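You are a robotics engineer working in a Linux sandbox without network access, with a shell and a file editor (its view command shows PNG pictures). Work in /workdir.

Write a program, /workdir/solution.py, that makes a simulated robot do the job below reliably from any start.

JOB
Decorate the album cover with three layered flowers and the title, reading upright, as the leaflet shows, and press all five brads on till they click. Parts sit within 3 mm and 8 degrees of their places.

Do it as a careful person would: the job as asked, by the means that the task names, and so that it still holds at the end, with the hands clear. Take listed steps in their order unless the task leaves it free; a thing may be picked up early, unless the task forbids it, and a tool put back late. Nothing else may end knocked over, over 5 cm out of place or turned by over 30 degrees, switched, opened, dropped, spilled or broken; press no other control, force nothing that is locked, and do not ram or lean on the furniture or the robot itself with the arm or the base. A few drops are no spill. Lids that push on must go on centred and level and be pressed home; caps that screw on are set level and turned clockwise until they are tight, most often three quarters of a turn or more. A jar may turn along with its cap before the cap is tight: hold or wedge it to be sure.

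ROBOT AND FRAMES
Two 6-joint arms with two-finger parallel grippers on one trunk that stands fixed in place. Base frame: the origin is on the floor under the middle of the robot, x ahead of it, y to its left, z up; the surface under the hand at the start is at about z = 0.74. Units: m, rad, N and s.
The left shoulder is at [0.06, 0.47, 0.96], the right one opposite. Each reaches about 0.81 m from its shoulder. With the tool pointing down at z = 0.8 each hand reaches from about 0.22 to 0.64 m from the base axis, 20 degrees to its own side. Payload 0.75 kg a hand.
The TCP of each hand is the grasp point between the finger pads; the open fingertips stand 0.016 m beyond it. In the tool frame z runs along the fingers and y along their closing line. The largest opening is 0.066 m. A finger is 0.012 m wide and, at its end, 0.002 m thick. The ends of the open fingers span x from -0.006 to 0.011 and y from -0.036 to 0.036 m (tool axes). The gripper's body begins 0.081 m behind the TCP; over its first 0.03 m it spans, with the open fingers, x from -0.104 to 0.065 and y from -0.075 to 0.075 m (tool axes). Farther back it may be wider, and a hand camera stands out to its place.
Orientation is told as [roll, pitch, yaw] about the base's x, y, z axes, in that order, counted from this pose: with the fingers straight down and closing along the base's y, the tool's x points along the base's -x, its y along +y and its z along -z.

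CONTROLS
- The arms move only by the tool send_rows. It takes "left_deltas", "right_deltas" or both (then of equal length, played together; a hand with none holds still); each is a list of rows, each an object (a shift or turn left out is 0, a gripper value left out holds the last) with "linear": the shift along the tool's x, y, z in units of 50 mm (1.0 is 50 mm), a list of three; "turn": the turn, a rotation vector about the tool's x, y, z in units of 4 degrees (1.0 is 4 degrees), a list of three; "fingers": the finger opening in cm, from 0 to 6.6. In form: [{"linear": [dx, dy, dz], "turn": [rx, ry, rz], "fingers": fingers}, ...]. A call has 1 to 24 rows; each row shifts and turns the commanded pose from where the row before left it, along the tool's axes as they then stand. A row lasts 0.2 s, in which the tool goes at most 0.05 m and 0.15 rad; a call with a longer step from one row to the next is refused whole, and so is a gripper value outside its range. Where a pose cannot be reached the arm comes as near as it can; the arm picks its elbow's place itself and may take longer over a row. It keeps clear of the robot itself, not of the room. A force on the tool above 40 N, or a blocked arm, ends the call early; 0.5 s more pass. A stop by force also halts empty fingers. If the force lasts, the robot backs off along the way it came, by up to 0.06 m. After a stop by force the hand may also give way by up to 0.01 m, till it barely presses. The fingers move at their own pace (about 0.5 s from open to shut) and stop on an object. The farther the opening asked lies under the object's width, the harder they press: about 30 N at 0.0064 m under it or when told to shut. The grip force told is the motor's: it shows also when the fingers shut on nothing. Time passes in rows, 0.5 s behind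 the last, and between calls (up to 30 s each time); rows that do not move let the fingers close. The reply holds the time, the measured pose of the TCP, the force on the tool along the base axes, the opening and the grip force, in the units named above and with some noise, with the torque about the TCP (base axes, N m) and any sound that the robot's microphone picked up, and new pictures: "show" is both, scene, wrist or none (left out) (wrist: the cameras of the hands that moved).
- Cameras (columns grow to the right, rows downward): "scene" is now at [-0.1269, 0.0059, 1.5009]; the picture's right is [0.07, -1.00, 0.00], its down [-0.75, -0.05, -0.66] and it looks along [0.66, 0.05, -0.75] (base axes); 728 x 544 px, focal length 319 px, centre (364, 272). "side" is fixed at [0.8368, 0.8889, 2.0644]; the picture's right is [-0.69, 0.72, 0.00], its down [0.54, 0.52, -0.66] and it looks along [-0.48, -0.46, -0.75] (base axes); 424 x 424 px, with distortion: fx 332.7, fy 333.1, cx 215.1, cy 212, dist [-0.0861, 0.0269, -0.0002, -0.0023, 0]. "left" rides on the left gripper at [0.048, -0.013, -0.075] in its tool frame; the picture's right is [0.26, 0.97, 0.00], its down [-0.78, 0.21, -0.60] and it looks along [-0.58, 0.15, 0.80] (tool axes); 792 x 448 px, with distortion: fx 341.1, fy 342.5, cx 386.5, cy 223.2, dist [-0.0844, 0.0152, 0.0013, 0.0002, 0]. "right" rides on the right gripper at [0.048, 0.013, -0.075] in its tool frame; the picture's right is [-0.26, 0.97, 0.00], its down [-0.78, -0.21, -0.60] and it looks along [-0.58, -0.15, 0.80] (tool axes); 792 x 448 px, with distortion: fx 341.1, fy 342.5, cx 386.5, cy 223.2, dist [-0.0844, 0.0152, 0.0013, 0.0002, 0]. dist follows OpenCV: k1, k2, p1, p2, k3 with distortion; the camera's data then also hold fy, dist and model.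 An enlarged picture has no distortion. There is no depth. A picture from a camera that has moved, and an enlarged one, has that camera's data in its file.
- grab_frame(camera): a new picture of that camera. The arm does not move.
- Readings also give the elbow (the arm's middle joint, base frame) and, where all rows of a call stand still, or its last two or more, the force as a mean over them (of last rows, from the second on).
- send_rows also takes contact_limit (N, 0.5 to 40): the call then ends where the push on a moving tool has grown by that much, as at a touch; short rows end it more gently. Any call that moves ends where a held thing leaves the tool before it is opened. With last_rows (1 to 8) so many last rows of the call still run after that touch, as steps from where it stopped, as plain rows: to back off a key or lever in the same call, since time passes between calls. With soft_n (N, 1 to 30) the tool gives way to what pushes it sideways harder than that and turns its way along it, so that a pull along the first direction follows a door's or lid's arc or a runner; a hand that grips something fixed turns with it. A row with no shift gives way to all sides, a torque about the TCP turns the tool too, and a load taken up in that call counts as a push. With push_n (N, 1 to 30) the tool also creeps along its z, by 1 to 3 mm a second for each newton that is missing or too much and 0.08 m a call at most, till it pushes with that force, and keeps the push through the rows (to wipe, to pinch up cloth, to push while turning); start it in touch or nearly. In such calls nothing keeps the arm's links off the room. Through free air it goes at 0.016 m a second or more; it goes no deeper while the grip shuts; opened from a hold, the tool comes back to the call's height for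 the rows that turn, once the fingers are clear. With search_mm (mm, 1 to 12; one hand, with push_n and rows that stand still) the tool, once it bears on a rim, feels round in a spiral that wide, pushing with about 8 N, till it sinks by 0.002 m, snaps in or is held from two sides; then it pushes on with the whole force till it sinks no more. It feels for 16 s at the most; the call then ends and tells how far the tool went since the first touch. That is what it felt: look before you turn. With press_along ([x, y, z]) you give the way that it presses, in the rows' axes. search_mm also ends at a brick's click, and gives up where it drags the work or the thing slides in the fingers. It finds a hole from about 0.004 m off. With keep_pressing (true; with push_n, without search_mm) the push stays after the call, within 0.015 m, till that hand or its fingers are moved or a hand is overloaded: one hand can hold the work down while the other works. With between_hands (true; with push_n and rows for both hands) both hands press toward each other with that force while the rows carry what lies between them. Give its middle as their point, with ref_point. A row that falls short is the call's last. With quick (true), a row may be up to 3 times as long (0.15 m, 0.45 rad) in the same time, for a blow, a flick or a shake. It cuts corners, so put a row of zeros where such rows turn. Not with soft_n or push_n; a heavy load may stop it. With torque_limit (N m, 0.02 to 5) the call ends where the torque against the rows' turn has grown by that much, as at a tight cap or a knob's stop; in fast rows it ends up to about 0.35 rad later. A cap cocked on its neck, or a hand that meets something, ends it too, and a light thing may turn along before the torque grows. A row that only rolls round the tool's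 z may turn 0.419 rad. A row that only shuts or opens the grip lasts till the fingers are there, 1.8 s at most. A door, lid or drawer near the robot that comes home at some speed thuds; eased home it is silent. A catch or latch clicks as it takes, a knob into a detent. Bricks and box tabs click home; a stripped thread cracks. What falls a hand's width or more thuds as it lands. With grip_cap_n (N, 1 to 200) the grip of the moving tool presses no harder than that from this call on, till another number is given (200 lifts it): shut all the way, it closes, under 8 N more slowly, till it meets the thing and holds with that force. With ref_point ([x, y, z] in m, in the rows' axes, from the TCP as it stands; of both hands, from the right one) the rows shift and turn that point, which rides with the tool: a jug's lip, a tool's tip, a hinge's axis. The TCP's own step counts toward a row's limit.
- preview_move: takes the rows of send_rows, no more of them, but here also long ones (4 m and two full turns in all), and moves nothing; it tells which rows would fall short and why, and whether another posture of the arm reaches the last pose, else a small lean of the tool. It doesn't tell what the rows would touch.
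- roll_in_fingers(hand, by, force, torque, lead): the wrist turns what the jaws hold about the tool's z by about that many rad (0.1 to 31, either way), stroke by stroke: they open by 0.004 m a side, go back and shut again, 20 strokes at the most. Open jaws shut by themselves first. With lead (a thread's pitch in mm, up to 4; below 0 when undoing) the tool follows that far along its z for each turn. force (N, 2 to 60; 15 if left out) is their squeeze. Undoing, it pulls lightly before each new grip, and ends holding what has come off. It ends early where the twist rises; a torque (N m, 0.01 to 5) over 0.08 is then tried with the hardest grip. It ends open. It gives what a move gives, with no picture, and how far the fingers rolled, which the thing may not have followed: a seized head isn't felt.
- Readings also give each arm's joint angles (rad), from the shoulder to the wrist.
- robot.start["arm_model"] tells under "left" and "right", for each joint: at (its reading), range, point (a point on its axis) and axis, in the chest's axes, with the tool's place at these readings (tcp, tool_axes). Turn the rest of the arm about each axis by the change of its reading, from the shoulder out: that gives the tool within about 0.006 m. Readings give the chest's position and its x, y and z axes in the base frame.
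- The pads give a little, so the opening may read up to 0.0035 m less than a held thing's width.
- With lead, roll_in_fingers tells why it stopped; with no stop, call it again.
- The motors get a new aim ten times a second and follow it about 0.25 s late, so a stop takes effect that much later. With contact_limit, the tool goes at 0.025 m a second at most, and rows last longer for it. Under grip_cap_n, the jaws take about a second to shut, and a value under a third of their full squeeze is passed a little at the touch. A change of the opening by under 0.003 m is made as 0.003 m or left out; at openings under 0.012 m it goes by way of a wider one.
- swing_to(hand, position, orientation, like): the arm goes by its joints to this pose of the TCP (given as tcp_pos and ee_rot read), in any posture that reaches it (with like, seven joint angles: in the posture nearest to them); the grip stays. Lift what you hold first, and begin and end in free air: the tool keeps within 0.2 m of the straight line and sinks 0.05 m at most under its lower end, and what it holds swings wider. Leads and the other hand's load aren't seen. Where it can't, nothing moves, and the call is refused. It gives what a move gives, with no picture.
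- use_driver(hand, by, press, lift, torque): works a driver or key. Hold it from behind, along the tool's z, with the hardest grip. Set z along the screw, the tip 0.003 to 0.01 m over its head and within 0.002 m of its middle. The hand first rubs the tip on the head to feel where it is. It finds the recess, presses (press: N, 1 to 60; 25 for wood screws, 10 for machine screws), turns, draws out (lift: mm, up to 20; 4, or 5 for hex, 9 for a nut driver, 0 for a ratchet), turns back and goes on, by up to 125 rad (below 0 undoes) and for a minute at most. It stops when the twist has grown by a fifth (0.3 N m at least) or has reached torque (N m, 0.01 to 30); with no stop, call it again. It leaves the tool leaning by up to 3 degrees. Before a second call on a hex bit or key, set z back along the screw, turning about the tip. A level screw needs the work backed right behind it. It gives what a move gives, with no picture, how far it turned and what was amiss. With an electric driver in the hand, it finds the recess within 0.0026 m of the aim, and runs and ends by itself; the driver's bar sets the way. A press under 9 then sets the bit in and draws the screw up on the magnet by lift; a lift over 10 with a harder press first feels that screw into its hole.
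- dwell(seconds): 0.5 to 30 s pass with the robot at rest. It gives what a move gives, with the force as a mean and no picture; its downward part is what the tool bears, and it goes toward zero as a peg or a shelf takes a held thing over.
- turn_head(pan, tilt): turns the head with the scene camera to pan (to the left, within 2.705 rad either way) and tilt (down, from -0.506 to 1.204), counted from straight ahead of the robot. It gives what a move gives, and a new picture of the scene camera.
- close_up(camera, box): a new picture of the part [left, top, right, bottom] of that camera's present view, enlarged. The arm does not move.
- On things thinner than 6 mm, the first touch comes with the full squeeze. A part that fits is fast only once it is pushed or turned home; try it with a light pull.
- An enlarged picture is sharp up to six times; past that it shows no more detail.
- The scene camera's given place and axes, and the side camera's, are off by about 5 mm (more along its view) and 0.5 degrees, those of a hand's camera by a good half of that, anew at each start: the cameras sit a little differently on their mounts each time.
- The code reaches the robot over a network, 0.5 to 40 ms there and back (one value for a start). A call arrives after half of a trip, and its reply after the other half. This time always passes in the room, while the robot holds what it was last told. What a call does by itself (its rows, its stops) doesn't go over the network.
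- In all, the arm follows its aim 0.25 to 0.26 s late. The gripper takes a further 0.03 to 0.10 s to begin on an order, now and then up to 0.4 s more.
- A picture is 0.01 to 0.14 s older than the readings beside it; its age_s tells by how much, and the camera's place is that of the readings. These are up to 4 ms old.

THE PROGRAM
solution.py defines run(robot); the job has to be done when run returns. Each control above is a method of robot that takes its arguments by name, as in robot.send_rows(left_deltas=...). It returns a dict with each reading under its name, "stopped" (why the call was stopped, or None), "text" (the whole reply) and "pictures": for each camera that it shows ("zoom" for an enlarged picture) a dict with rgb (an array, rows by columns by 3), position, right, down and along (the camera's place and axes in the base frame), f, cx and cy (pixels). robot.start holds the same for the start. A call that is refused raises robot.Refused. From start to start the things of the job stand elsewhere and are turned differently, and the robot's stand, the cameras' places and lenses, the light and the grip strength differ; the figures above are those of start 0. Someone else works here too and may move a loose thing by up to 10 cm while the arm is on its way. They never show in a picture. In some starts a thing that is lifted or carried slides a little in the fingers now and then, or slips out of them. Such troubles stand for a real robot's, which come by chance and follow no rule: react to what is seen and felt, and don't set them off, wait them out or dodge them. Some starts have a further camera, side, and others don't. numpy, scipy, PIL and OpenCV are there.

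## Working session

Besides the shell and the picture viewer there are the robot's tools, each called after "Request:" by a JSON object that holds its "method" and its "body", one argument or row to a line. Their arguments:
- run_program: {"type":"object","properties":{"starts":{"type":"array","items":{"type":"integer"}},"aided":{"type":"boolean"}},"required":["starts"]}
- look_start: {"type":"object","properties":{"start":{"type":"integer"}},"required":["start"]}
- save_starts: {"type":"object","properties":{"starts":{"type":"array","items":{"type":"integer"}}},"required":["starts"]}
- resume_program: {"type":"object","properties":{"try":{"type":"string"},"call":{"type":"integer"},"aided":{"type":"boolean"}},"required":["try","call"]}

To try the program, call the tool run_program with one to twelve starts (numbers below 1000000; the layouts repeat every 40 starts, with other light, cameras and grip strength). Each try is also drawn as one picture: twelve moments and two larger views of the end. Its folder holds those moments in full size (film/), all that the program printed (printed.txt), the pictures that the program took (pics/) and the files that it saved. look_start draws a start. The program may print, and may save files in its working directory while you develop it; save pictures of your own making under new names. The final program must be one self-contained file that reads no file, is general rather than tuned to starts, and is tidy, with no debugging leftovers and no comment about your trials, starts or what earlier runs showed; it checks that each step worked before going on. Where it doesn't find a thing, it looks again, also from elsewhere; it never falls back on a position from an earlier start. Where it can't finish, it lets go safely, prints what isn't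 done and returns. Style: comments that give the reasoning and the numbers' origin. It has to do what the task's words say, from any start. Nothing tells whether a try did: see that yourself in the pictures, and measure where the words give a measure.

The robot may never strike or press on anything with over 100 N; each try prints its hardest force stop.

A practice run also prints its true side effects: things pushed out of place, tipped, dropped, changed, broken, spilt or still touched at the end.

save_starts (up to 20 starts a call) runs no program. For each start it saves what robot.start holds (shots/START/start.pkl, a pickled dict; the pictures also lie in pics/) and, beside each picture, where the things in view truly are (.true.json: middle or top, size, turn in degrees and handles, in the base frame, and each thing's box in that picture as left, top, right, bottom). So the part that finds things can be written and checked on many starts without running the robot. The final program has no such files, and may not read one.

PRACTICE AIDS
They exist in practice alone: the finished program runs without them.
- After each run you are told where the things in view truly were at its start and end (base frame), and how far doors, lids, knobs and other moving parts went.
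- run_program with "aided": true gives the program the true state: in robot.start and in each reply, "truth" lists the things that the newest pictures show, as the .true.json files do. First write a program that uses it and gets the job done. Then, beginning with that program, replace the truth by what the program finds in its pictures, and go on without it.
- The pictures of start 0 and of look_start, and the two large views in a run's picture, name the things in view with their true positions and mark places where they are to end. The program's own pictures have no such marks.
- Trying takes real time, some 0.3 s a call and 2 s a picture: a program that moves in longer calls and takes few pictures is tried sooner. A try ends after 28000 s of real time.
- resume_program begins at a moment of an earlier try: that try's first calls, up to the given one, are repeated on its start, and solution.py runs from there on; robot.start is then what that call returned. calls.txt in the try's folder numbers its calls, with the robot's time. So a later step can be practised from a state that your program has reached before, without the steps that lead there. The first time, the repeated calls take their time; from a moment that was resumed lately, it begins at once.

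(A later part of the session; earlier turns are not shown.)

Request:
{"method": "run_program", "body": {
  "starts": [101,108,102,78,75,73,50,40,51,65,83,57],
  "aided": true
}}

```text
start 101: the program ran to its end; ended at 1437 s after 779 calls; force stops 0; side effects: none; picture: runs/020_start101/film.png
truly, at the start (base frame, m): large paper rosette middle [0.545, 0.245, 0.772], turned -90.0 degrees; large paper rosette middle [0.365, 0.245, 0.772], turned -90.0 degrees; large paper rosette middle [0.455, 0.245, 0.772], turned -90.0 degrees; medium paper rosette middle [0.365, 0.155, 0.772], turned -90.0 degrees; medium paper rosette middle [0.455, 0.155, 0.772], turned -90.0 degrees; medium paper rosette middle [0.545, 0.155, 0.772], turned -90.0 degrees; small paper rosette middle [0.455, -0.27, 0.772], turned -90.0 degrees; small paper rosette middle [0.545, -0.27, 0.772], turned -90.0 degrees; small paper rosette middle [0.365, -0.27, 0.772], turned -90.0 degrees; title plate middle [0.35, -0.02, 0.77], turned -90.0 degrees; copper brad middle [0.386, -0.146, 0.763], turned 154.0 degrees; copper brad middle [0.645, -0.092, 0.745], turned 61.0 degrees; copper brad middle [0.344, -0.347, 0.763], turned -1.0 degrees; copper brad middle [0.338, -0.121, 0.763], turned 106.0 degrees; copper brad middle [0.647, -0.295, 0.745], turned -112.0 degrees; cover project board middle [0.465, -0.02, 0.757], turned -90.0 degrees
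truly, at the end (base frame, m): large paper rosette middle [0.449, 0.037, 0.763], turned -88.0 degrees; large paper rosette middle [0.554, 0.025, 0.763], turned -90.0 degrees; large paper rosette middle [0.559, -0.076, 0.763], turned -91.0 degrees; medium paper rosette middle [0.449, 0.038, 0.768], turned -90.0 degrees; medium paper rosette middle [0.554, 0.025, 0.768], turned -88.0 degrees; medium paper rosette middle [0.559, -0.075, 0.768], turned -91.0 degrees; small paper rosette middle [0.449, 0.037, 0.772], turned -91.0 degrees; small paper rosette middle [0.554, 0.024, 0.772], turned -88.0 degrees; small paper rosette middle [0.559, -0.076, 0.772], turned -87.0 degrees; title plate middle [0.454, -0.066, 0.763], turned -90.0 degrees; copper brad middle [0.56, -0.076, 0.78], turned -87.0 degrees; copper brad middle [0.644, -0.111, 0.745], turned -87.0 degrees; copper brad middle [0.45, 0.037, 0.78], turned -162.0 degrees; copper brad middle [0.555, 0.024, 0.78], turned 128.0 degrees; copper brad middle [0.455, -0.029, 0.77], turned -107.0 degrees; cloth middle [0.674, 0.483, 0.746], its own corners [[0.536, 0.585, 0.743], [0.535, 0.378, 0.745], [0.825, 0.403, 0.741], [0.812, 0.541, 0.741]], 59% lying open
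Looking again: the brad 5 is no longer where it was seen.
Stopped: the brad 5 could not be put in its place.
Not done: brad 5
real 2984 cpu 463 {'swing_to': [15, 48], 'turn_head+pic': [1, 3], 'close_up+pic': [24, 26], 'send_rows': [578, 1551], 'send_rows+pic': [161, 402]}

start 108: the program ran to its end; ended at 1039 s after 639 calls; force stops 0; side effects: none; picture: runs/020_start108/film.png
truly, at the start (base frame, m): large paper rosette middle [0.545, 0.295, 0.772], turned -90.0 degrees; large paper rosette middle [0.365, 0.295, 0.772], turned -90.0 degrees; large paper rosette middle [0.455, 0.295, 0.772], turned -90.0 degrees; medium paper rosette middle [0.365, 0.205, 0.772], turned -90.0 degrees; medium paper rosette middle [0.455, 0.205, 0.772], turned -90.0 degrees; medium paper rosette middle [0.545, 0.205, 0.772], turned -90.0 degrees; small paper rosette middle [0.455, -0.22, 0.772], turned -90.0 degrees; small paper rosette middle [0.545, -0.22, 0.772], turned -90.0 degrees; small paper rosette middle [0.365, -0.22, 0.772], turned -90.0 degrees; title plate middle [0.35, 0.03, 0.77], turned -90.0 degrees; copper brad middle [0.606, -0.243, 0.763], turned 96.0 degrees; copper brad middle [0.464, -0.106, 0.763], turned -115.0 degrees; copper brad middle [0.59, -0.117, 0.763], turned 27.0 degrees; copper brad middle [0.532, -0.098, 0.763], turned -142.0 degrees; cover project board middle [0.465, 0.03, 0.757], turned -90.0 degrees; fern album cover middle [0.505, 0.03, 0.769], turned -90.0 degrees
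truly, at the end (base frame, m): large paper rosette middle [0.449, 0.087, 0.763], turned -89.0 degrees; large paper rosette middle [0.555, 0.074, 0.763], turned -90.0 degrees; large paper rosette middle [0.56, -0.026, 0.763], turned -91.0 degrees; medium paper rosette middle [0.45, 0.088, 0.768], turned -91.0 degrees; medium paper rosette middle [0.555, 0.074, 0.768], turned -90.0 degrees; medium paper rosette middle [0.56, -0.026, 0.768], turned -90.0 degrees; small paper rosette middle [0.449, 0.087, 0.772], turned -91.0 degrees; small paper rosette middle [0.555, 0.074, 0.772], turned -90.0 degrees; small paper rosette middle [0.56, -0.026, 0.772], turned -88.0 degrees; title plate middle [0.454, -0.016, 0.763], turned -90.0 degrees; copper brad middle [0.45, 0.088, 0.78], turned 164.0 degrees; copper brad middle [0.555, 0.075, 0.78], turned -91.0 degrees; copper brad middle [0.455, -0.052, 0.77], turned 64.0 degrees; copper brad middle [0.56, -0.025, 0.78], turned 46.0 degrees; copper brad middle [0.455, 0.022, 0.77], turned -134.0 degrees; cloth middle [0.674, 0.533, 0.746], its own corners [[0.536, 0.635, 0.743], [0.535, 0.428, 0.745], [0.825, 0.453, 0.741], [0.812, 0.591, 0.741]], 59% lying open
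Looking again: the fingers have missed the large red rosette.
real 2296 cpu 264 {'swing_to': [21, 65], 'turn_head+pic': [1, 2], 'close_up+pic': [18, 18], 'send_rows': [474, 1189], 'send_rows+pic': [125, 337]}

start 102: the program ran to its end; ended at 691 s after 420 calls; force stops 0; side effects: petals large3 is still touched; picture: runs/020_start102/film.png
truly, at the start (base frame, m): large paper rosette middle [0.645, 0.295, 0.772], turned -90.0 degrees; large paper rosette middle [0.465, 0.295, 0.772], turned -90.0 degrees; large paper rosette middle [0.555, 0.295, 0.772], turned -90.0 degrees; medium paper rosette middle [0.465, 0.205, 0.772], turned -90.0 degrees; medium paper rosette middle [0.555, 0.205, 0.772], turned -90.0 degrees; medium paper rosette middle [0.645, 0.205, 0.772], turned -90.0 degrees; small paper rosette middle [0.555, -0.22, 0.772], turned -90.0 degrees; small paper rosette middle [0.645, -0.22, 0.772], turned -90.0 degrees; small paper rosette middle [0.465, -0.22, 0.772], turned -90.0 degrees; title plate middle [0.45, 0.03, 0.77], turned -90.0 degrees; copper brad middle [0.483, -0.116, 0.763], turned 124.0 degrees; copper brad middle [0.681, -0.127, 0.763], turned 71.0 degrees; copper brad middle [0.551, -0.196, 0.763], turned -83.0 degrees; copper brad middle [0.412, -0.206, 0.763], turned 66.0 degrees; copper brad middle [0.438, -0.045, 0.763], turned -45.0 degrees; cover project board middle [0.565, 0.03, 0.757], turned -90.0 degrees
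truly, at the end (base frame, m): large paper rosette middle [0.645, 0.295, 0.772], turned -90.0 degrees; large paper rosette middle [0.655, 0.075, 0.763], turned -89.0 degrees; large paper rosette middle [0.665, -0.022, 0.81], turned -90.0 degrees; medium paper rosette middle [0.465, 0.205, 0.772], turned -90.0 degrees; medium paper rosette middle [0.555, 0.205, 0.772], turned -90.0 degrees; medium paper rosette middle [0.645, 0.205, 0.772], turned -90.0 degrees; small paper rosette middle [0.555, -0.22, 0.772], turned -90.0 degrees; small paper rosette middle [0.645, -0.22, 0.772], turned -90.0 degrees; small paper rosette middle [0.465, -0.22, 0.772], turned -90.0 degrees; title plate middle [0.45, 0.03, 0.77], turned -90.0 degrees; copper brad middle [0.483, -0.116, 0.763], turned 124.0 degrees; copper brad middle [0.681, -0.127, 0.763], turned 71.0 degrees; copper brad middle [0.551, -0.196, 0.763], turned -83.0 degrees; copper brad middle [0.412, -0.206, 0.763], turned 66.0 degrees; copper brad middle [0.438, -0.045, 0.763], turned -45.0 degrees; fern album cover middle [0.605, 0.03, 0.769], turned -90.0 degrees
Looking again: the large red rosette does not go onto its post.
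Looking again: the large red rosette does not go onto its post.
Looking again: the large red rosette does not go onto its post.
Looking again: the large red rosette does not go onto its post.
Looking again: the large red rosette does not go onto its post.
Looking again: the right arm did not get through (stopped in row 11 (right hand): the held thing left the tool; the commanded pose is now the measured one).
Looking again: the large red rosette does not go onto its post.
Looking again: the large red rosette does not go onto its post.
ine 1679, in install
    NOTE('trouble', text=str(trouble))
    ~~~~^^^^^^^^^^^^^^^^^^^^^^^^^^^^^^
  File "solution.py", line 1736, in NOTE
    if tag=='trouble' and sum(e['tag']=='trouble' and 'no longer' not in e['text'] for e in LOG)>=8 or Recorder.n>1000 and tag=='move': raise RuntimeError('dev limit')
                                                                                                                                        ^^^^^^^^^^^^^^^^^^^^^^^^^^^^^^^
RuntimeError: dev limit

real 1452 cpu 155 {'swing_to': [4, 11], 'turn_head+pic': [1, 3], 'close_up+pic': [6, 6], 'send_rows': [339, 762], 'send_rows+pic': [70, 193]}

start 78: the program ran to its end; ended at 1071 s after 620 calls; force stops 0; side effects: none; picture: runs/020_start78/film.png
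truly, at the start (base frame, m): large paper rosette middle [0.545, 0.245, 0.772], turned -90.0 degrees; large paper rosette middle [0.365, 0.245, 0.772], turned -90.0 degrees; large paper rosette middle [0.455, 0.245, 0.772], turned -90.0 degrees; medium paper rosette middle [0.365, 0.155, 0.772], turned -90.0 degrees; medium paper rosette middle [0.455, 0.155, 0.772], turned -90.0 degrees; medium paper rosette middle [0.545, 0.155, 0.772], turned -90.0 degrees; small paper rosette middle [0.455, -0.27, 0.772], turned -90.0 degrees; small paper rosette middle [0.545, -0.27, 0.772], turned -90.0 degrees; small paper rosette middle [0.365, -0.27, 0.772], turned -90.0 degrees; title plate middle [0.35, -0.02, 0.77], turned -90.0 degrees; copper brad middle [0.308, -0.085, 0.763], turned -61.0 degrees; copper brad middle [0.355, -0.294, 0.763], turned 85.0 degrees; copper brad middle [0.647, -0.092, 0.745], turned 4.0 degrees; copper brad middle [0.618, -0.308, 0.763], turned 125.0 degrees; copper brad middle [0.463, -0.237, 0.763], turned -42.0 degrees; cover project board middle [0.465, -0.02, 0.757], turned -90.0 degrees
truly, at the end (base frame, m): large paper rosette middle [0.45, 0.037, 0.763], turned -89.0 degrees; large paper rosette middle [0.555, 0.024, 0.763], turned -90.0 degrees; large paper rosette middle [0.559, -0.076, 0.763], turned -91.0 degrees; medium paper rosette middle [0.45, 0.037, 0.768], turned -89.0 degrees; medium paper rosette middle [0.555, 0.024, 0.768], turned -88.0 degrees; medium paper rosette middle [0.559, -0.075, 0.768], turned -90.0 degrees; small paper rosette middle [0.45, 0.037, 0.772], turned -89.0 degrees; small paper rosette middle [0.554, 0.024, 0.772], turned -89.0 degrees; small paper rosette middle [0.56, -0.076, 0.772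], turned -88.0 degrees; title plate middle [0.454, -0.066, 0.763], turned -90.0 degrees; copper brad middle [0.554, 0.024, 0.78], turned -22.0 degrees; copper brad middle [0.454, -0.029, 0.77], turned -173.0 degrees; copper brad middle [0.454, -0.103, 0.77], turned -4.0 degrees; copper brad middle [0.449, 0.037, 0.78], turned 10.0 degrees; cloth middle [0.674, 0.483, 0.746], its own corners [[0.536, 0.585, 0.743], [0.535, 0.378, 0.745], [0.825, 0.403, 0.741], [0.812, 0.541, 0.741]], 59% lying open
real 2344 cpu 286 {'swing_to': [15, 43], 'turn_head+pic': [1, 2], 'close_up+pic': [18, 23], 'send_rows': [459, 1158], 'send_rows+pic': [127, 321]}

start 75: the program ran to its end; ended at 1136 s after 667 calls; force stops 0; side effects: none; picture: runs/020_start75/film.png
truly, at the start (base frame, m): large paper rosette middle [0.545, 0.245, 0.772], turned -90.0 degrees; large paper rosette middle [0.365, 0.245, 0.772], turned -90.0 degrees; large paper rosette middle [0.455, 0.245, 0.772], turned -90.0 degrees; medium paper rosette middle [0.365, 0.155, 0.772], turned -90.0 degrees; medium paper rosette middle [0.455, 0.155, 0.772], turned -90.0 degrees; medium paper rosette middle [0.545, 0.155, 0.772], turned -90.0 degrees; small paper rosette middle [0.455, -0.27, 0.772], turned -90.0 degrees; small paper rosette middle [0.545, -0.27, 0.772], turned -90.0 degrees; small paper rosette middle [0.365, -0.27, 0.772], turned -90.0 degrees; title plate middle [0.35, -0.02, 0.77], turned -90.0 degrees; copper brad middle [0.318, -0.243, 0.763], turned 129.0 degrees; copper brad middle [0.646, -0.121, 0.745], turned -132.0 degrees; copper brad middle [0.38, -0.235, 0.763], turned 0.0 degrees; copper brad middle [0.337, -0.168, 0.763], turned 149.0 degrees;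 copper brad middle [0.304, -0.131, 0.763], turned 129.0 degrees; cover project board middle [0.465, -0.02, 0.757], turned -90.0 degrees
truly, at the end (base frame, m): large paper rosette middle [0.45, 0.037, 0.763], turned -88.0 degrees; large paper rosette middle [0.556, 0.024, 0.763], turned -90.0 degrees; large paper rosette middle [0.561, -0.075, 0.763], turned -91.0 degrees; medium paper rosette middle [0.45, 0.037, 0.768], turned -89.0 degrees; medium paper rosette middle [0.555, 0.024, 0.768], turned -90.0 degrees; medium paper rosette middle [0.561, -0.075, 0.768], turned -91.0 degrees; small paper rosette middle [0.45, 0.037, 0.772], turned -89.0 degrees; small paper rosette middle [0.555, 0.024, 0.772], turned -90.0 degrees; small paper rosette middle [0.561, -0.075, 0.772], turned -89.0 degrees; title plate middle [0.455, -0.066, 0.763], turned -90.0 degrees; copper brad middle [0.455, -0.029, 0.77], turned -162.0 degrees; copper brad middle [0.455, -0.103, 0.77], turned 3.0 degrees; copper brad middle [0.45, 0.037, 0.78], turned 102.0 degrees; copper brad middle [0.56, -0.076, 0.78], turned -152.0 degrees; copper brad middle [0.555, 0.024, 0.78], turned 159.0 degrees; cloth middle [0.674, 0.483, 0.746], its own corners [[0.536, 0.585, 0.743], [0.535, 0.378, 0.745], [0.825, 0.403, 0.741], [0.812, 0.541, 0.741]], 59% lying open
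real 2434 cpu 293 {'swing_to': [17, 52], 'turn_head+pic': [1, 3], 'close_up+pic': [18, 21], 'send_rows': [500, 1201], 'send_rows+pic': [131, 340]}

start 73: the program ran to its end; ended at 963 s after 573 calls; force stops 0; side effects: none; picture: runs/020_start73/film.png
truly, at the start (base frame, m): large paper rosette middle [0.495, 0.245, 0.772], turned -90.0 degrees; large paper rosette middle [0.315, 0.245, 0.772], turned -90.0 degrees; large paper rosette middle [0.405, 0.245, 0.772], turned -90.0 degrees; medium paper rosette middle [0.315, 0.155, 0.772], turned -90.0 degrees; medium paper rosette middle [0.405, 0.155, 0.772], turned -90.0 degrees; medium paper rosette middle [0.495, 0.155, 0.772], turned -90.0 degrees; small paper rosette middle [0.405, -0.27, 0.772], turned -90.0 degrees; small paper rosette middle [0.495, -0.27, 0.772], turned -90.0 degrees; small paper rosette middle [0.315, -0.27, 0.772], turned -90.0 degrees; title plate middle [0.3, -0.02, 0.77], turned -90.0 degrees; copper brad middle [0.478, -0.246, 0.763], turned -55.0 degrees; copper brad middle [0.279, -0.173, 0.763], turned -173.0 degrees; copper brad middle [0.283, -0.108, 0.763], turned -126.0 degrees; copper brad middle [0.588, -0.149, 0.745], turned 89.0 degrees; copper brad middle [0.543, -0.255, 0.763], turned -141.0 degrees; fern album cover middle [0.455, -0.02, 0.769], turned -90.0 degrees
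truly, at the end (base frame, m): large paper rosette middle [0.4, 0.038, 0.763], turned -88.0 degrees; large paper rosette middle [0.505, 0.025, 0.763], turned -89.0 degrees; large paper rosette middle [0.511, -0.075, 0.763], turned -90.0 degrees; medium paper rosette middle [0.4, 0.038, 0.768], turned -89.0 degrees; medium paper rosette middle [0.506, 0.025, 0.768], turned -89.0 degrees; medium paper rosette middle [0.511, -0.075, 0.768], turned -90.0 degrees; small paper rosette middle [0.4, 0.038, 0.772], turned -90.0 degrees; small paper rosette middle [0.505, 0.024, 0.772], turned -90.0 degrees; small paper rosette middle [0.51, -0.075, 0.772], turned -89.0 degrees; title plate middle [0.405, -0.065, 0.763], turned -90.0 degrees; copper brad middle [0.4, 0.038, 0.78], turned -63.0 degrees; copper brad middle [0.405, -0.028, 0.77], turned 147.0 degrees; copper brad middle [0.505, 0.025, 0.78], turned 134.0 degrees; copper brad middle [0.405, -0.102, 0.77], turned 90.0 degrees; copper brad middle [0.51, -0.075, 0.78], turned -111.0 degrees; cloth middle [0.624, 0.483, 0.746], its own corners [[0.486, 0.585, 0.743], [0.485, 0.378, 0.745], [0.775, 0.403, 0.741], [0.762, 0.541, 0.741]], 59% lying open
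Looking again: the brad 1 is no longer where it was seen.
real 2149 cpu 259 {'swing_to': [16, 53], 'turn_head+pic': [1, 2], 'close_up+pic': [24, 22], 'send_rows': [414, 1038], 'send_rows+pic': [118, 299]}

start 50: the program ran to its end; ended at 1038 s after 588 calls; force stops 0; side effects: none; picture: runs/020_start50/film.png
truly, at the start (base frame, m): large paper rosette middle [0.495, 0.195, 0.772], turned -90.0 degrees; large paper rosette middle [0.315, 0.195, 0.772], turned -90.0 degrees; large paper rosette middle [0.405, 0.195, 0.772], turned -90.0 degrees; medium paper rosette middle [0.315, 0.105, 0.772], turned -90.0 degrees; medium paper rosette middle [0.405, 0.105, 0.772], turned -90.0 degrees; medium paper rosette middle [0.495, 0.105, 0.772], turned -90.0 degrees; small paper rosette middle [0.405, -0.32, 0.772], turned -90.0 degrees; small paper rosette middle [0.495, -0.32, 0.772], turned -90.0 degrees; small paper rosette middle [0.315, -0.32, 0.772], turned -90.0 degrees; title plate middle [0.3, -0.07, 0.77], turned -90.0 degrees; copper brad middle [0.567, -0.198, 0.763], turned 37.0 degrees; copper brad middle [0.334, -0.279, 0.763], turned 167.0 degrees; copper brad middle [0.577, -0.279, 0.763], turned -143.0 degrees; fern album cover middle [0.455, -0.07, 0.769], turned -90.0 degrees; cover project board middle [0.415, -0.07, 0.757], turned -90.0 degrees; flower cover leaflet middle [0.742, -0.152, 0.873], turned -90.0 degrees
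truly, at the end (base frame, m): large paper rosette middle [0.399, -0.012, 0.763], turned -89.0 degrees; large paper rosette middle [0.505, -0.026, 0.763], turned -134.0 degrees; large paper rosette middle [0.51, -0.126, 0.763], turned -91.0 degrees; medium paper rosette middle [0.4, -0.013, 0.768], turned -89.0 degrees; medium paper rosette middle [0.505, -0.026, 0.768], turned -88.0 degrees; medium paper rosette middle [0.51, -0.125, 0.768], turned -90.0 degrees; small paper rosette middle [0.4, -0.012, 0.772], turned -89.0 degrees; small paper rosette middle [0.504, -0.026, 0.772], turned -91.0 degrees; small paper rosette middle [0.509, -0.126, 0.772], turned -90.0 degrees; title plate middle [0.404, -0.115, 0.763], turned -90.0 degrees; copper brad middle [0.509, -0.125, 0.78], turned 47.0 degrees; copper brad middle [0.404, -0.078, 0.77], turned -13.0 degrees; copper brad middle [0.404, -0.152, 0.77], turned -38.0 degrees; copper brad middle [0.399, -0.012, 0.78], turned 137.0 degrees; copper brad middle [0.504, -0.025, 0.78], turned -113.0 degrees; cloth middle [0.624, 0.433, 0.746], its own corners [[0.486, 0.535, 0.743], [0.485, 0.328, 0.745], [0.775, 0.353, 0.741], [0.761, 0.492, 0.741]], 59% lying open
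Looking again: the left arm did not get through (stopped in row 1 (left hand): the held thing left the tool; the commanded pose is now the measured one).
real 2268 cpu 296 {'swing_to': [13, 44], 'turn_head+pic': [1, 3], 'close_up+pic': [24, 25], 'send_rows': [431, 1121], 'send_rows+pic': [119, 324]}

start 40: the program ran to its end; ended at 1145 s after 670 calls; force stops 0; side effects: none; picture: runs/020_start40/film.png
truly, at the start (base frame, m): large paper rosette middle [0.545, 0.295, 0.772], turned -90.0 degrees; large paper rosette middle [0.365, 0.295, 0.772], turned -90.0 degrees; large paper rosette middle [0.455, 0.295, 0.772], turned -90.0 degrees; medium paper rosette middle [0.365, 0.205, 0.772], turned -90.0 degrees; medium paper rosette middle [0.455, 0.205, 0.772], turned -90.0 degrees; medium paper rosette middle [0.545, 0.205, 0.772], turned -90.0 degrees; small paper rosette middle [0.455, -0.22, 0.772], turned -90.0 degrees; small paper rosette middle [0.545, -0.22, 0.772], turned -90.0 degrees; small paper rosette middle [0.365, -0.22, 0.772], turned -90.0 degrees; title plate middle [0.35, 0.03, 0.77], turned -90.0 degrees; copper brad middle [0.448, -0.151, 0.763], turned 9.0 degrees; copper brad middle [0.649, -0.185, 0.745], turned 51.0 degrees; copper brad middle [0.323, -0.156, 0.763], turned -159.0 degrees; copper brad middle [0.392, -0.179, 0.763], turned 116.0 degrees; copper brad middle [0.577, -0.156, 0.763], turned -54.0 degrees; cover project board middle [0.465, 0.03, 0.757], turned -90.0 degrees
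truly, at the end (base frame, m): large paper rosette middle [0.45, 0.088, 0.763], turned -89.0 degrees; large paper rosette middle [0.555, 0.075, 0.763], turned -90.0 degrees; large paper rosette middle [0.56, -0.025, 0.763], turned -91.0 degrees; medium paper rosette middle [0.45, 0.088, 0.768], turned -89.0 degrees; medium paper rosette middle [0.554, 0.076, 0.768], turned -89.0 degrees; medium paper rosette middle [0.56, -0.024, 0.768], turned -91.0 degrees; small paper rosette middle [0.45, 0.088, 0.772], turned -92.0 degrees; small paper rosette middle [0.555, 0.076, 0.772], turned -87.0 degrees; small paper rosette middle [0.559, -0.025, 0.772], turned -90.0 degrees; title plate middle [0.454, -0.015, 0.763], turned -90.0 degrees; copper brad middle [0.455, 0.022, 0.77], turned 39.0 degrees; copper brad middle [0.45, 0.088, 0.78], turned 47.0 degrees; copper brad middle [0.555, 0.075, 0.78], turned -114.0 degrees; copper brad middle [0.455, -0.052, 0.77], turned 107.0 degrees; cloth middle [0.674, 0.533, 0.746], its own corners [[0.536, 0.635, 0.743], [0.535, 0.428, 0.745], [0.825, 0.453, 0.741], [0.812, 0.591, 0.741]], 59% lying open
Looking again: the brad 2 is no longer where it was seen.
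real 2446 cpu 311 {'swing_to': [22, 65], 'turn_head+pic': [1, 3], 'close_up+pic': [24, 25], 'send_rows': [494, 1220], 'send_rows+pic': [129, 329]}

start 51: the program ran to its end; ended at 1003 s after 627 calls; force stops 0; side effects: none; picture: runs/020_start51/film.png
truly, at the start (base frame, m): large paper rosette middle [0.495, 0.295, 0.772], turned -90.0 degrees; large paper rosette middle [0.315, 0.295, 0.772], turned -90.0 degrees; large paper rosette middle [0.405, 0.295, 0.772], turned -90.0 degrees; medium paper rosette middle [0.315, 0.205, 0.772], turned -90.0 degrees; medium paper rosette middle [0.405, 0.205, 0.772], turned -90.0 degrees; medium paper rosette middle [0.495, 0.205, 0.772], turned -90.0 degrees; small paper rosette middle [0.405, -0.22, 0.772], turned -90.0 degrees; small paper rosette middle [0.495, -0.22, 0.772], turned -90.0 degrees; small paper rosette middle [0.315, -0.22, 0.772], turned -90.0 degrees; title plate middle [0.3, 0.03, 0.77], turned -90.0 degrees; copper brad middle [0.26, -0.217, 0.763], turned -103.0 degrees; copper brad middle [0.531, -0.125, 0.763], turned -84.0 degrees; copper brad middle [0.529, -0.165, 0.763], turned 124.0 degrees; copper brad middle [0.29, -0.073, 0.763], turned 17.0 degrees; copper brad middle [0.615, -0.117, 0.747], turned 46.0 degrees; cover project board middle [0.415, 0.03, 0.757], turned -90.0 degrees
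truly, at the end (base frame, m): large paper rosette middle [0.4, 0.087, 0.763], turned -90.0 degrees; large paper rosette middle [0.505, 0.074, 0.763], turned -94.0 degrees; large paper rosette middle [0.51, -0.025, 0.763], turned -90.0 degrees; medium paper rosette middle [0.4, 0.088, 0.768], turned -90.0 degrees; medium paper rosette middle [0.505, 0.074, 0.768], turned -94.0 degrees; medium paper rosette middle [0.509, -0.025, 0.768], turned -91.0 degrees; small paper rosette middle [0.4, 0.087, 0.772], turned -90.0 degrees; small paper rosette middle [0.505, 0.075, 0.772], turned -94.0 degrees; small paper rosette middle [0.51, -0.025, 0.772], turned -88.0 degrees; title plate middle [0.404, -0.016, 0.763], turned -90.0 degrees; copper brad middle [0.405, -0.052, 0.77], turned -53.0 degrees; copper brad middle [0.509, -0.025, 0.78], turned -73.0 degrees; copper brad middle [0.404, 0.022, 0.77], turned 141.0 degrees; copper brad middle [0.504, 0.075, 0.78], turned 44.0 degrees; copper brad middle [0.399, 0.088, 0.78], turned 4.0 degrees; cloth middle [0.624, 0.533, 0.746], its own corners [[0.486, 0.635, 0.743], [0.485, 0.428, 0.745], [0.775, 0.453, 0.741], [0.761, 0.592, 0.741]], 59% lying open
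Looking again: the brad 3 is no longer where it was seen.
Looking again: the brad 4 does not click.
real 2171 cpu 243 {'swing_to': [17, 53], 'turn_head+pic': [1, 3], 'close_up+pic': [18, 22], 'send_rows': [470, 1110], 'send_rows+pic': [121, 314]}

start 65: the program ran to its end; ended at 921 s after 588 calls; force stops 0; side effects: none; picture: runs/020_start65/film.png
truly, at the start (base frame, m): large paper rosette middle [0.495, 0.245, 0.772], turned -90.0 degrees; large paper rosette middle [0.315, 0.245, 0.772], turned -90.0 degrees; large paper rosette middle [0.405, 0.245, 0.772], turned -90.0 degrees; medium paper rosette middle [0.315, 0.155, 0.772], turned -90.0 degrees; medium paper rosette middle [0.405, 0.155, 0.772], turned -90.0 degrees; medium paper rosette middle [0.495, 0.155, 0.772], turned -90.0 degrees; small paper rosette middle [0.405, -0.27, 0.772], turned -90.0 degrees; small paper rosette middle [0.495, -0.27, 0.772], turned -90.0 degrees; small paper rosette middle [0.315, -0.27, 0.772], turned -90.0 degrees; title plate middle [0.3, -0.02, 0.77], turned -90.0 degrees; copper brad middle [0.597, -0.196, 0.745], turned 121.0 degrees; copper brad middle [0.341, -0.243, 0.763], turned 27.0 degrees; copper brad middle [0.472, -0.228, 0.763], turned 160.0 degrees; copper brad middle [0.325, -0.172, 0.763], turned 110.0 degrees; copper brad middle [0.273, -0.231, 0.763], turned 13.0 degrees; cover project board middle [0.415, -0.02, 0.757], turned -90.0 degrees
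truly, at the end (base frame, m): large paper rosette middle [0.4, 0.038, 0.763], turned -88.0 degrees; large paper rosette middle [0.505, 0.026, 0.763], turned -90.0 degrees; large paper rosette middle [0.51, -0.075, 0.763], turned -90.0 degrees; medium paper rosette middle [0.4, 0.039, 0.768], turned -90.0 degrees; medium paper rosette middle [0.506, 0.025, 0.768], turned -88.0 degrees; medium paper rosette middle [0.51, -0.075, 0.768], turned -92.0 degrees; small paper rosette middle [0.4, 0.038, 0.772], turned -86.0 degrees; small paper rosette middle [0.505, 0.025, 0.772], turned -90.0 degrees; small paper rosette middle [0.51, -0.075, 0.772], turned -92.0 degrees; title plate middle [0.405, -0.065, 0.763], turned -90.0 degrees; copper brad middle [0.405, -0.102, 0.77], turned -23.0 degrees; copper brad middle [0.4, 0.038, 0.78], turned -24.0 degrees; copper brad middle [0.505, 0.025, 0.78], turned 102.0 degrees; copper brad middle [0.51, -0.075, 0.78], turned 59.0 degrees; copper brad middle [0.405, -0.028, 0.77], turned -28.0 degrees; cloth middle [0.624, 0.483, 0.746], its own corners [[0.486, 0.585, 0.743], [0.485, 0.378, 0.745], [0.775, 0.403, 0.741], [0.762, 0.541, 0.741]], 59% lying open
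real 2045 cpu 209 {'swing_to': [12, 40], 'turn_head+pic': [1, 2], 'close_up+pic': [12, 11], 'send_rows': [441, 1086], 'send_rows+pic': [122, 326]}

start 83: the program ran to its end; ended at 954 s after 630 calls; force stops 0; side effects: none; picture: runs/020_start83/film.png
truly, at the start (base frame, m): large paper rosette middle [0.595, 0.195, 0.772], turned -90.0 degrees; large paper rosette middle [0.415, 0.195, 0.772], turned -90.0 degrees; large paper rosette middle [0.505, 0.195, 0.772], turned -90.0 degrees; medium paper rosette middle [0.415, 0.105, 0.772], turned -90.0 degrees; medium paper rosette middle [0.505, 0.105, 0.772], turned -90.0 degrees; medium paper rosette middle [0.595, 0.105, 0.772], turned -90.0 degrees; small paper rosette middle [0.505, -0.32, 0.772], turned -90.0 degrees; small paper rosette middle [0.595, -0.32, 0.772], turned -90.0 degrees; small paper rosette middle [0.415, -0.32, 0.772], turned -90.0 degrees; title plate middle [0.4, -0.07, 0.77], turned -90.0 degrees; copper brad middle [0.547, -0.277, 0.763], turned -24.0 degrees; copper brad middle [0.371, -0.166, 0.763], turned 97.0 degrees; copper brad middle [0.379, -0.346, 0.763], turned -171.0 degrees; copper brad middle [0.638, -0.373, 0.763], turned -135.0 degrees; cover project board middle [0.515, -0.07, 0.757], turned -90.0 degrees; fern album cover middle [0.555, -0.07, 0.769], turned -90.0 degrees
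truly, at the end (base frame, m): large paper rosette middle [0.499, -0.012, 0.763], turned -89.0 degrees; large paper rosette middle [0.605, -0.024, 0.763], turned -89.0 degrees; large paper rosette middle [0.61, -0.125, 0.763], turned -90.0 degrees; medium paper rosette middle [0.499, -0.012, 0.768], turned -90.0 degrees; medium paper rosette middle [0.605, -0.025, 0.768], turned -91.0 degrees; medium paper rosette middle [0.61, -0.125, 0.768], turned -90.0 degrees; small paper rosette middle [0.5, -0.012, 0.772], turned -89.0 degrees; small paper rosette middle [0.605, -0.024, 0.772], turned -91.0 degrees; small paper rosette middle [0.61, -0.125, 0.772], turned -90.0 degrees; title plate middle [0.504, -0.114, 0.763], turned -90.0 degrees; copper brad middle [0.5, -0.012, 0.78], turned 15.0 degrees; copper brad middle [0.605, -0.025, 0.78], turned -174.0 degrees; copper brad middle [0.505, -0.152, 0.77], turned -121.0 degrees; copper brad middle [0.61, -0.125, 0.78], turned -96.0 degrees; copper brad middle [0.505, -0.078, 0.77], turned 75.0 degrees; cloth middle [0.724, 0.433, 0.746], its own corners [[0.586, 0.536, 0.743], [0.585, 0.328, 0.745], [0.875, 0.353, 0.741], [0.861, 0.492, 0.741]], 59% lying open
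real 2103 cpu 207 {'swing_to': [15, 39], 'turn_head+pic': [1, 2], 'close_up+pic': [12, 14], 'send_rows': [480, 1080], 'send_rows+pic': [122, 332]}

start 57: the program ran to its end; ended at 855 s after 509 calls; force stops 0; side effects: none; picture: runs/020_start57/film.png
truly, at the start (base frame, m): large paper rosette middle [0.545, 0.245, 0.772], turned -90.0 degrees; large paper rosette middle [0.365, 0.245, 0.772], turned -90.0 degrees; large paper rosette middle [0.455, 0.245, 0.772], turned -90.0 degrees; medium paper rosette middle [0.365, 0.155, 0.772], turned -90.0 degrees; medium paper rosette middle [0.455, 0.155, 0.772], turned -90.0 degrees; medium paper rosette middle [0.545, 0.155, 0.772], turned -90.0 degrees; small paper rosette middle [0.455, -0.27, 0.772], turned -90.0 degrees; small paper rosette middle [0.545, -0.27, 0.772], turned -90.0 degrees; small paper rosette middle [0.365, -0.27, 0.772], turned -90.0 degrees; title plate middle [0.35, -0.02, 0.77], turned -90.0 degrees; copper brad middle [0.356, -0.159, 0.763], turned 75.0 degrees; copper brad middle [0.509, -0.23, 0.763], turned 12.0 degrees; copper brad middle [0.398, -0.155, 0.763], turned -142.0 degrees; copper brad middle [0.304, -0.294, 0.763], turned -88.0 degrees; copper brad middle [0.599, -0.148, 0.763], turned -110.0 degrees; cover project board middle [0.465, -0.02, 0.757], turned -90.0 degrees
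truly, at the end (base frame, m): large paper rosette middle [0.449, 0.037, 0.763], turned -88.0 degrees; large paper rosette middle [0.555, 0.025, 0.763], turned -90.0 degrees; large paper rosette middle [0.559, -0.075, 0.763], turned -90.0 degrees; medium paper rosette middle [0.449, 0.037, 0.768], turned -88.0 degrees; medium paper rosette middle [0.554, 0.024, 0.768], turned -90.0 degrees; medium paper rosette middle [0.559, -0.075, 0.768], turned -90.0 degrees; small paper rosette middle [0.449, 0.037, 0.772], turned -92.0 degrees; small paper rosette middle [0.554, 0.024, 0.772], turned -89.0 degrees; small paper rosette middle [0.559, -0.076, 0.772], turned -88.0 degrees; title plate middle [0.454, -0.066, 0.763], turned -90.0 degrees; copper brad middle [0.554, 0.024, 0.78], turned 105.0 degrees; copper brad middle [0.449, 0.037, 0.78], turned 12.0 degrees; copper brad middle [0.454, -0.029, 0.77], turned -132.0 degrees; copper brad middle [0.454, -0.103, 0.77], turned -41.0 degrees; copper brad middle [0.559, -0.076, 0.78], turned -110.0 degrees; cloth middle [0.674, 0.483, 0.746], its own corners [[0.536, 0.585, 0.743], [0.535, 0.378, 0.745], [0.825, 0.403, 0.741], [0.812, 0.541, 0.741]], 59% lying open
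Looking again: the brad 5 is no longer where it was seen.
real 2019 cpu 242 {'swing_to': [15, 41], 'turn_head+pic': [1, 2], 'close_up+pic': [18, 18], 'send_rows': [363, 952], 'send_rows+pic': [112, 293]}
```

```bash
cd /workdir; cat > dev/tlf <<'E'
#!/bin/bash
python /workdir/dev/tl.py "$@" | grep -v " look \|brad  q\|TEXT stopped" | sed 's/SURVEY.*/SURVEY/; s/ free z[-0-9.]* q[0-9.]*//; s/ lean 0.00//; s/  */ /g' | cut -c1-200
E
chmod +x dev/tlf; dev/tlf 020_start101 | awk '/MOVE brad 5/{p=1} p' | head -24; dev/tlf 020_start102 | awk '/MOVE large red/{p=1} p' | head -22
```

```text
609 MOVE brad 5 14.8 right [180.1 -70.1 -8. ] (40, 33) [192.6 -91.8 -8. ] (40, 33)
611 found pic 148 pose[180.6 -71.4 -13. -0. ] quality 0.90 TRUE[180. -72. -13.] 151.0 t0
620 found pic 149 pose[182.1 -73.5 -13. -0. ] quality 0.85 TRUE[182. -74. -13.] 148.0 t0
620 MOVE brad 5 15.5 right [181.3 -72.2 -8. ] (40, 33) [193.8 -93.9 -8. ] (40, 33)
622 found pic 150 pose[182.4 -73.5 -13. -0. ] quality 0.86 TRUE[182. -74. -13.] 148.0 t0
633 found pic 151 pose[189.7 -82.7 -11. 125.2] quality 0.81 lean 90.00 TRUE[189. -83. -11.] 126.0 t90
633 MOVE brad 5 13.1 right [188.9 -81.4 -4. ] (40, 36) [ 201.4 -103.1 -4. ] (40, 36)
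635 found pic 152 pose[190. -82.8 -11. 126.2] quality 0.84 lean 90.00 TRUE[189. -83. -11.] 126.0 t90
644 found pic 153 pose[189.2 -80.9 -11. 121.6] quality 0.71 lean 90.00 TRUE[189. -82. -11.] 122.0 t90
644 MOVE brad 5 16.1 right [189.2 -79.4 -4. ] (40, 36) [ 189.2 -104.4 -4. ] (40, 36)
646 found pic 154 pose[189.7 -80.8 -11. 122.5] quality 0.86 lean 90.00 TRUE[189. -82. -11.] 122.0 t90
654 found pic 155 pose[189. -79.8 -11. 126.6] quality 0.74 lean 90.00 TRUE[189. -81. -11.] 124.0 t90
654 MOVE brad 5 13.3 right [188.3 -78.5 -4. ] (40, 36) [ 200.8 -100.1 -4. ] (40, 36)
656 found pic 156 pose[189.3 -80. -11. 124.1] quality 0.81 lean 90.00 TRUE[189. -81. -11.] 124.0 t90
665 found pic 157 pose[189.4 -82. -13. -0. ] quality 0.77 lean 180.00 TRUE[189. -83. -13.] 104.0 t180
665 MOVE brad 5 10.6 right [189.4 -80.5 -8. ] (40, 36) [ 189.4 -105.5 -8. ] (40, 36)
667 found pic 158 pose[189.7 -82.3 -13. -0. ] quality 0.92 lean 180.00 TRUE[189. -83. -13.] 104.0 t180
677 found pic 159 pose[186. -94.9 -13. -0. ] quality 0.79 lean 180.00 TRUE[186. -95. -13.] 102.0 t180
677 MOVE brad 5 10.9 right [185.2 -93.6 -8. ] (40, 33) [ 197.7 -115.3 -8. ] (40, 33)
679 found pic 160 pose[186.1 -95. -13. -0. ] quality 0.93 TRUE[186. -95. -13.] 102.0 t180
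679 MOVE brad 5 10.9 right [185.4 -93.7 -8. ] (40, 33) [ 197.9 -115.4 -8. ] (40, 33)
681 found pic 161 pose[186.2 -95.2 -13. -0. ] quality 0.94 lean 180.00 TRUE[186. -95. -13.] 102.0 t180
681 MOVE brad 5 10.8 right [185.4 -93.9 -8. ] (40, 33) [ 197.9 -115.6 -8. ] (40, 33)
683 found pic 162 pose[186.1 -95.3 -13. -0. ] quality 0.92 lean 180.00 TRUE[186. -95. -13.] 102.0 t180
87 MOVE large red rosette 36.5 left [-10.1 265.2 9. ] (-54, 33) [-120.3 -117.3 1.2] (-84, 33)
91 found pic 22 pose[-10.1 265.2 14.5 0.4] quality 0.80 TRUE[-10. 265. 14.] 0.0 t0
96 gripped pic 23 pose[-10.4 265.5 14.8 0.6] quality 0.78 before[ -9.9 265.8 9.1 127. ] toe[-10.2 265.4 9.3 126.9] take[-10.1 265.2 9. 126.4] width 49.00 TRUE[-10. 265. 15.] 0.0 t0
108 found pic 24 pose[-120.7 -117.4 2.5 -29.4] quality 0.83 TRUE[-121. -118. 2.] -30.0 t0
108 MOVE large red rosette 30.6 right [-123.7 -118.1 1.2] (13, 50) [ 93. -56.9 18.2] (42, 50)
112 found pic 25 pose[-120.5 -117.4 2.5 -29.6] quality 0.85 TRUE[-121. -118. 2.] -30.0 t0
116 gripped pic 26 pose[-120.5 -117.1 3.5 -23.8] quality 0.25 before[-123.6 -118. 1.1 -167.1] toe[-122. -117.8 2.1 -167.1] take[-123.5 -118.1 1.2 -167.6] width 49.00 TRUE[-118. -117. 3.] -41.0 t0
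120 held pic 27 pose[ 99.4 -53.4 51.5 -19.8] quality 0.83 change [ 2.7 1.6 -0.2 -17.1] width 49.00 off[ 4.1 1.4 46. ] TRUE[ 99. -53. 51.] -20.0 t3
122 held pic 28 pose[ 97.7 -54.6 35.7 -35.1] quality 0.81 change [ 0. -0. 0.1 -0.6] width 49.00 off[ 2.5 0.2 30.2] TRUE[ 97. -54. 35.] -35.0 t34
122 trouble text the large red rosette does not go onto its post
137 found pic 29 pose[ -20.3 -157.5 2.5 6.5] quality 0.84 TRUE[ -20. -157. 2.] 6.0 t0
137 MOVE large red rosette 30.7 right [ -21.6 -159.8 1.2] (60, 27) [ -78.9 -302.5 1.2] (114, 27)
139 found pic 30 pose[ -20.3 -157.5 2.5 6.2] quality 0.83 TRUE[ -20. -157. 2.] 6.0 t0
143 gripped pic 31 pose[ -20.9 -157. 2.6 7.8] quality 0.84 before[ -22.2 -159.4 1.1 -119.5] toe[ -22.2 -159.4 1.1 -119.4] take[ -21.7 -159.8 1.2 -119.8] width 48.60 TRUE[ -21. -157. 2.] 7.0 t0
155 found pic 32 pose[ -82.3 -301.1 2.5 59.6] quality 0.83 TRUE[ -82. -301. 2.] 59.0 t0
155 MOVE large red rosette 26.9 right [ -81.7 -304.1 1.2] (102, 48) [ 93. -56.9 18.2] (42, 48)
157 found pic 33 pose[ -82.3 -301.2 2.5 59.6] quality 0.82 TRUE[ -82. -301. 2.] 59.0 t0
160 gripped pic 34 pose[ -81.9 -299.7 2.9 56.1] quality 0.40 before[ -81.7 -304.8 1.6 -78.5] toe[ -79.9 -305.1 2. -78.5] take[ -81.7 -304.2 1.2 -78.4] width 49.00 TRUE[ -81. -299. 3.] 47.0 t2
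164 held pic 35 pose[ 98.5 -52.6 49.4 -8.1] quality 0.86 change [ 1.1 -0. 0. -8.2] width 49.00 off[ 3.2 2.3 43.9] TRUE[ 98. -52. 50.] -8.0 t2
166 held pic 36 pose[ 96.3 -53. 34.7 0.3] quality 0.85 change [ 0. 0. -0.1 0.1] width 49.00 off[ 1. 1.8 29.2] TRUE[ 96. -53. 35.] 0.0 t2
166 trouble text the large red rosette does not go onto its post
179 found pic 37 pose[ -16. -153.5 2.5 6.1] quality 0.85 TRUE[ -16. -153. 2.] 6.0 t0
```

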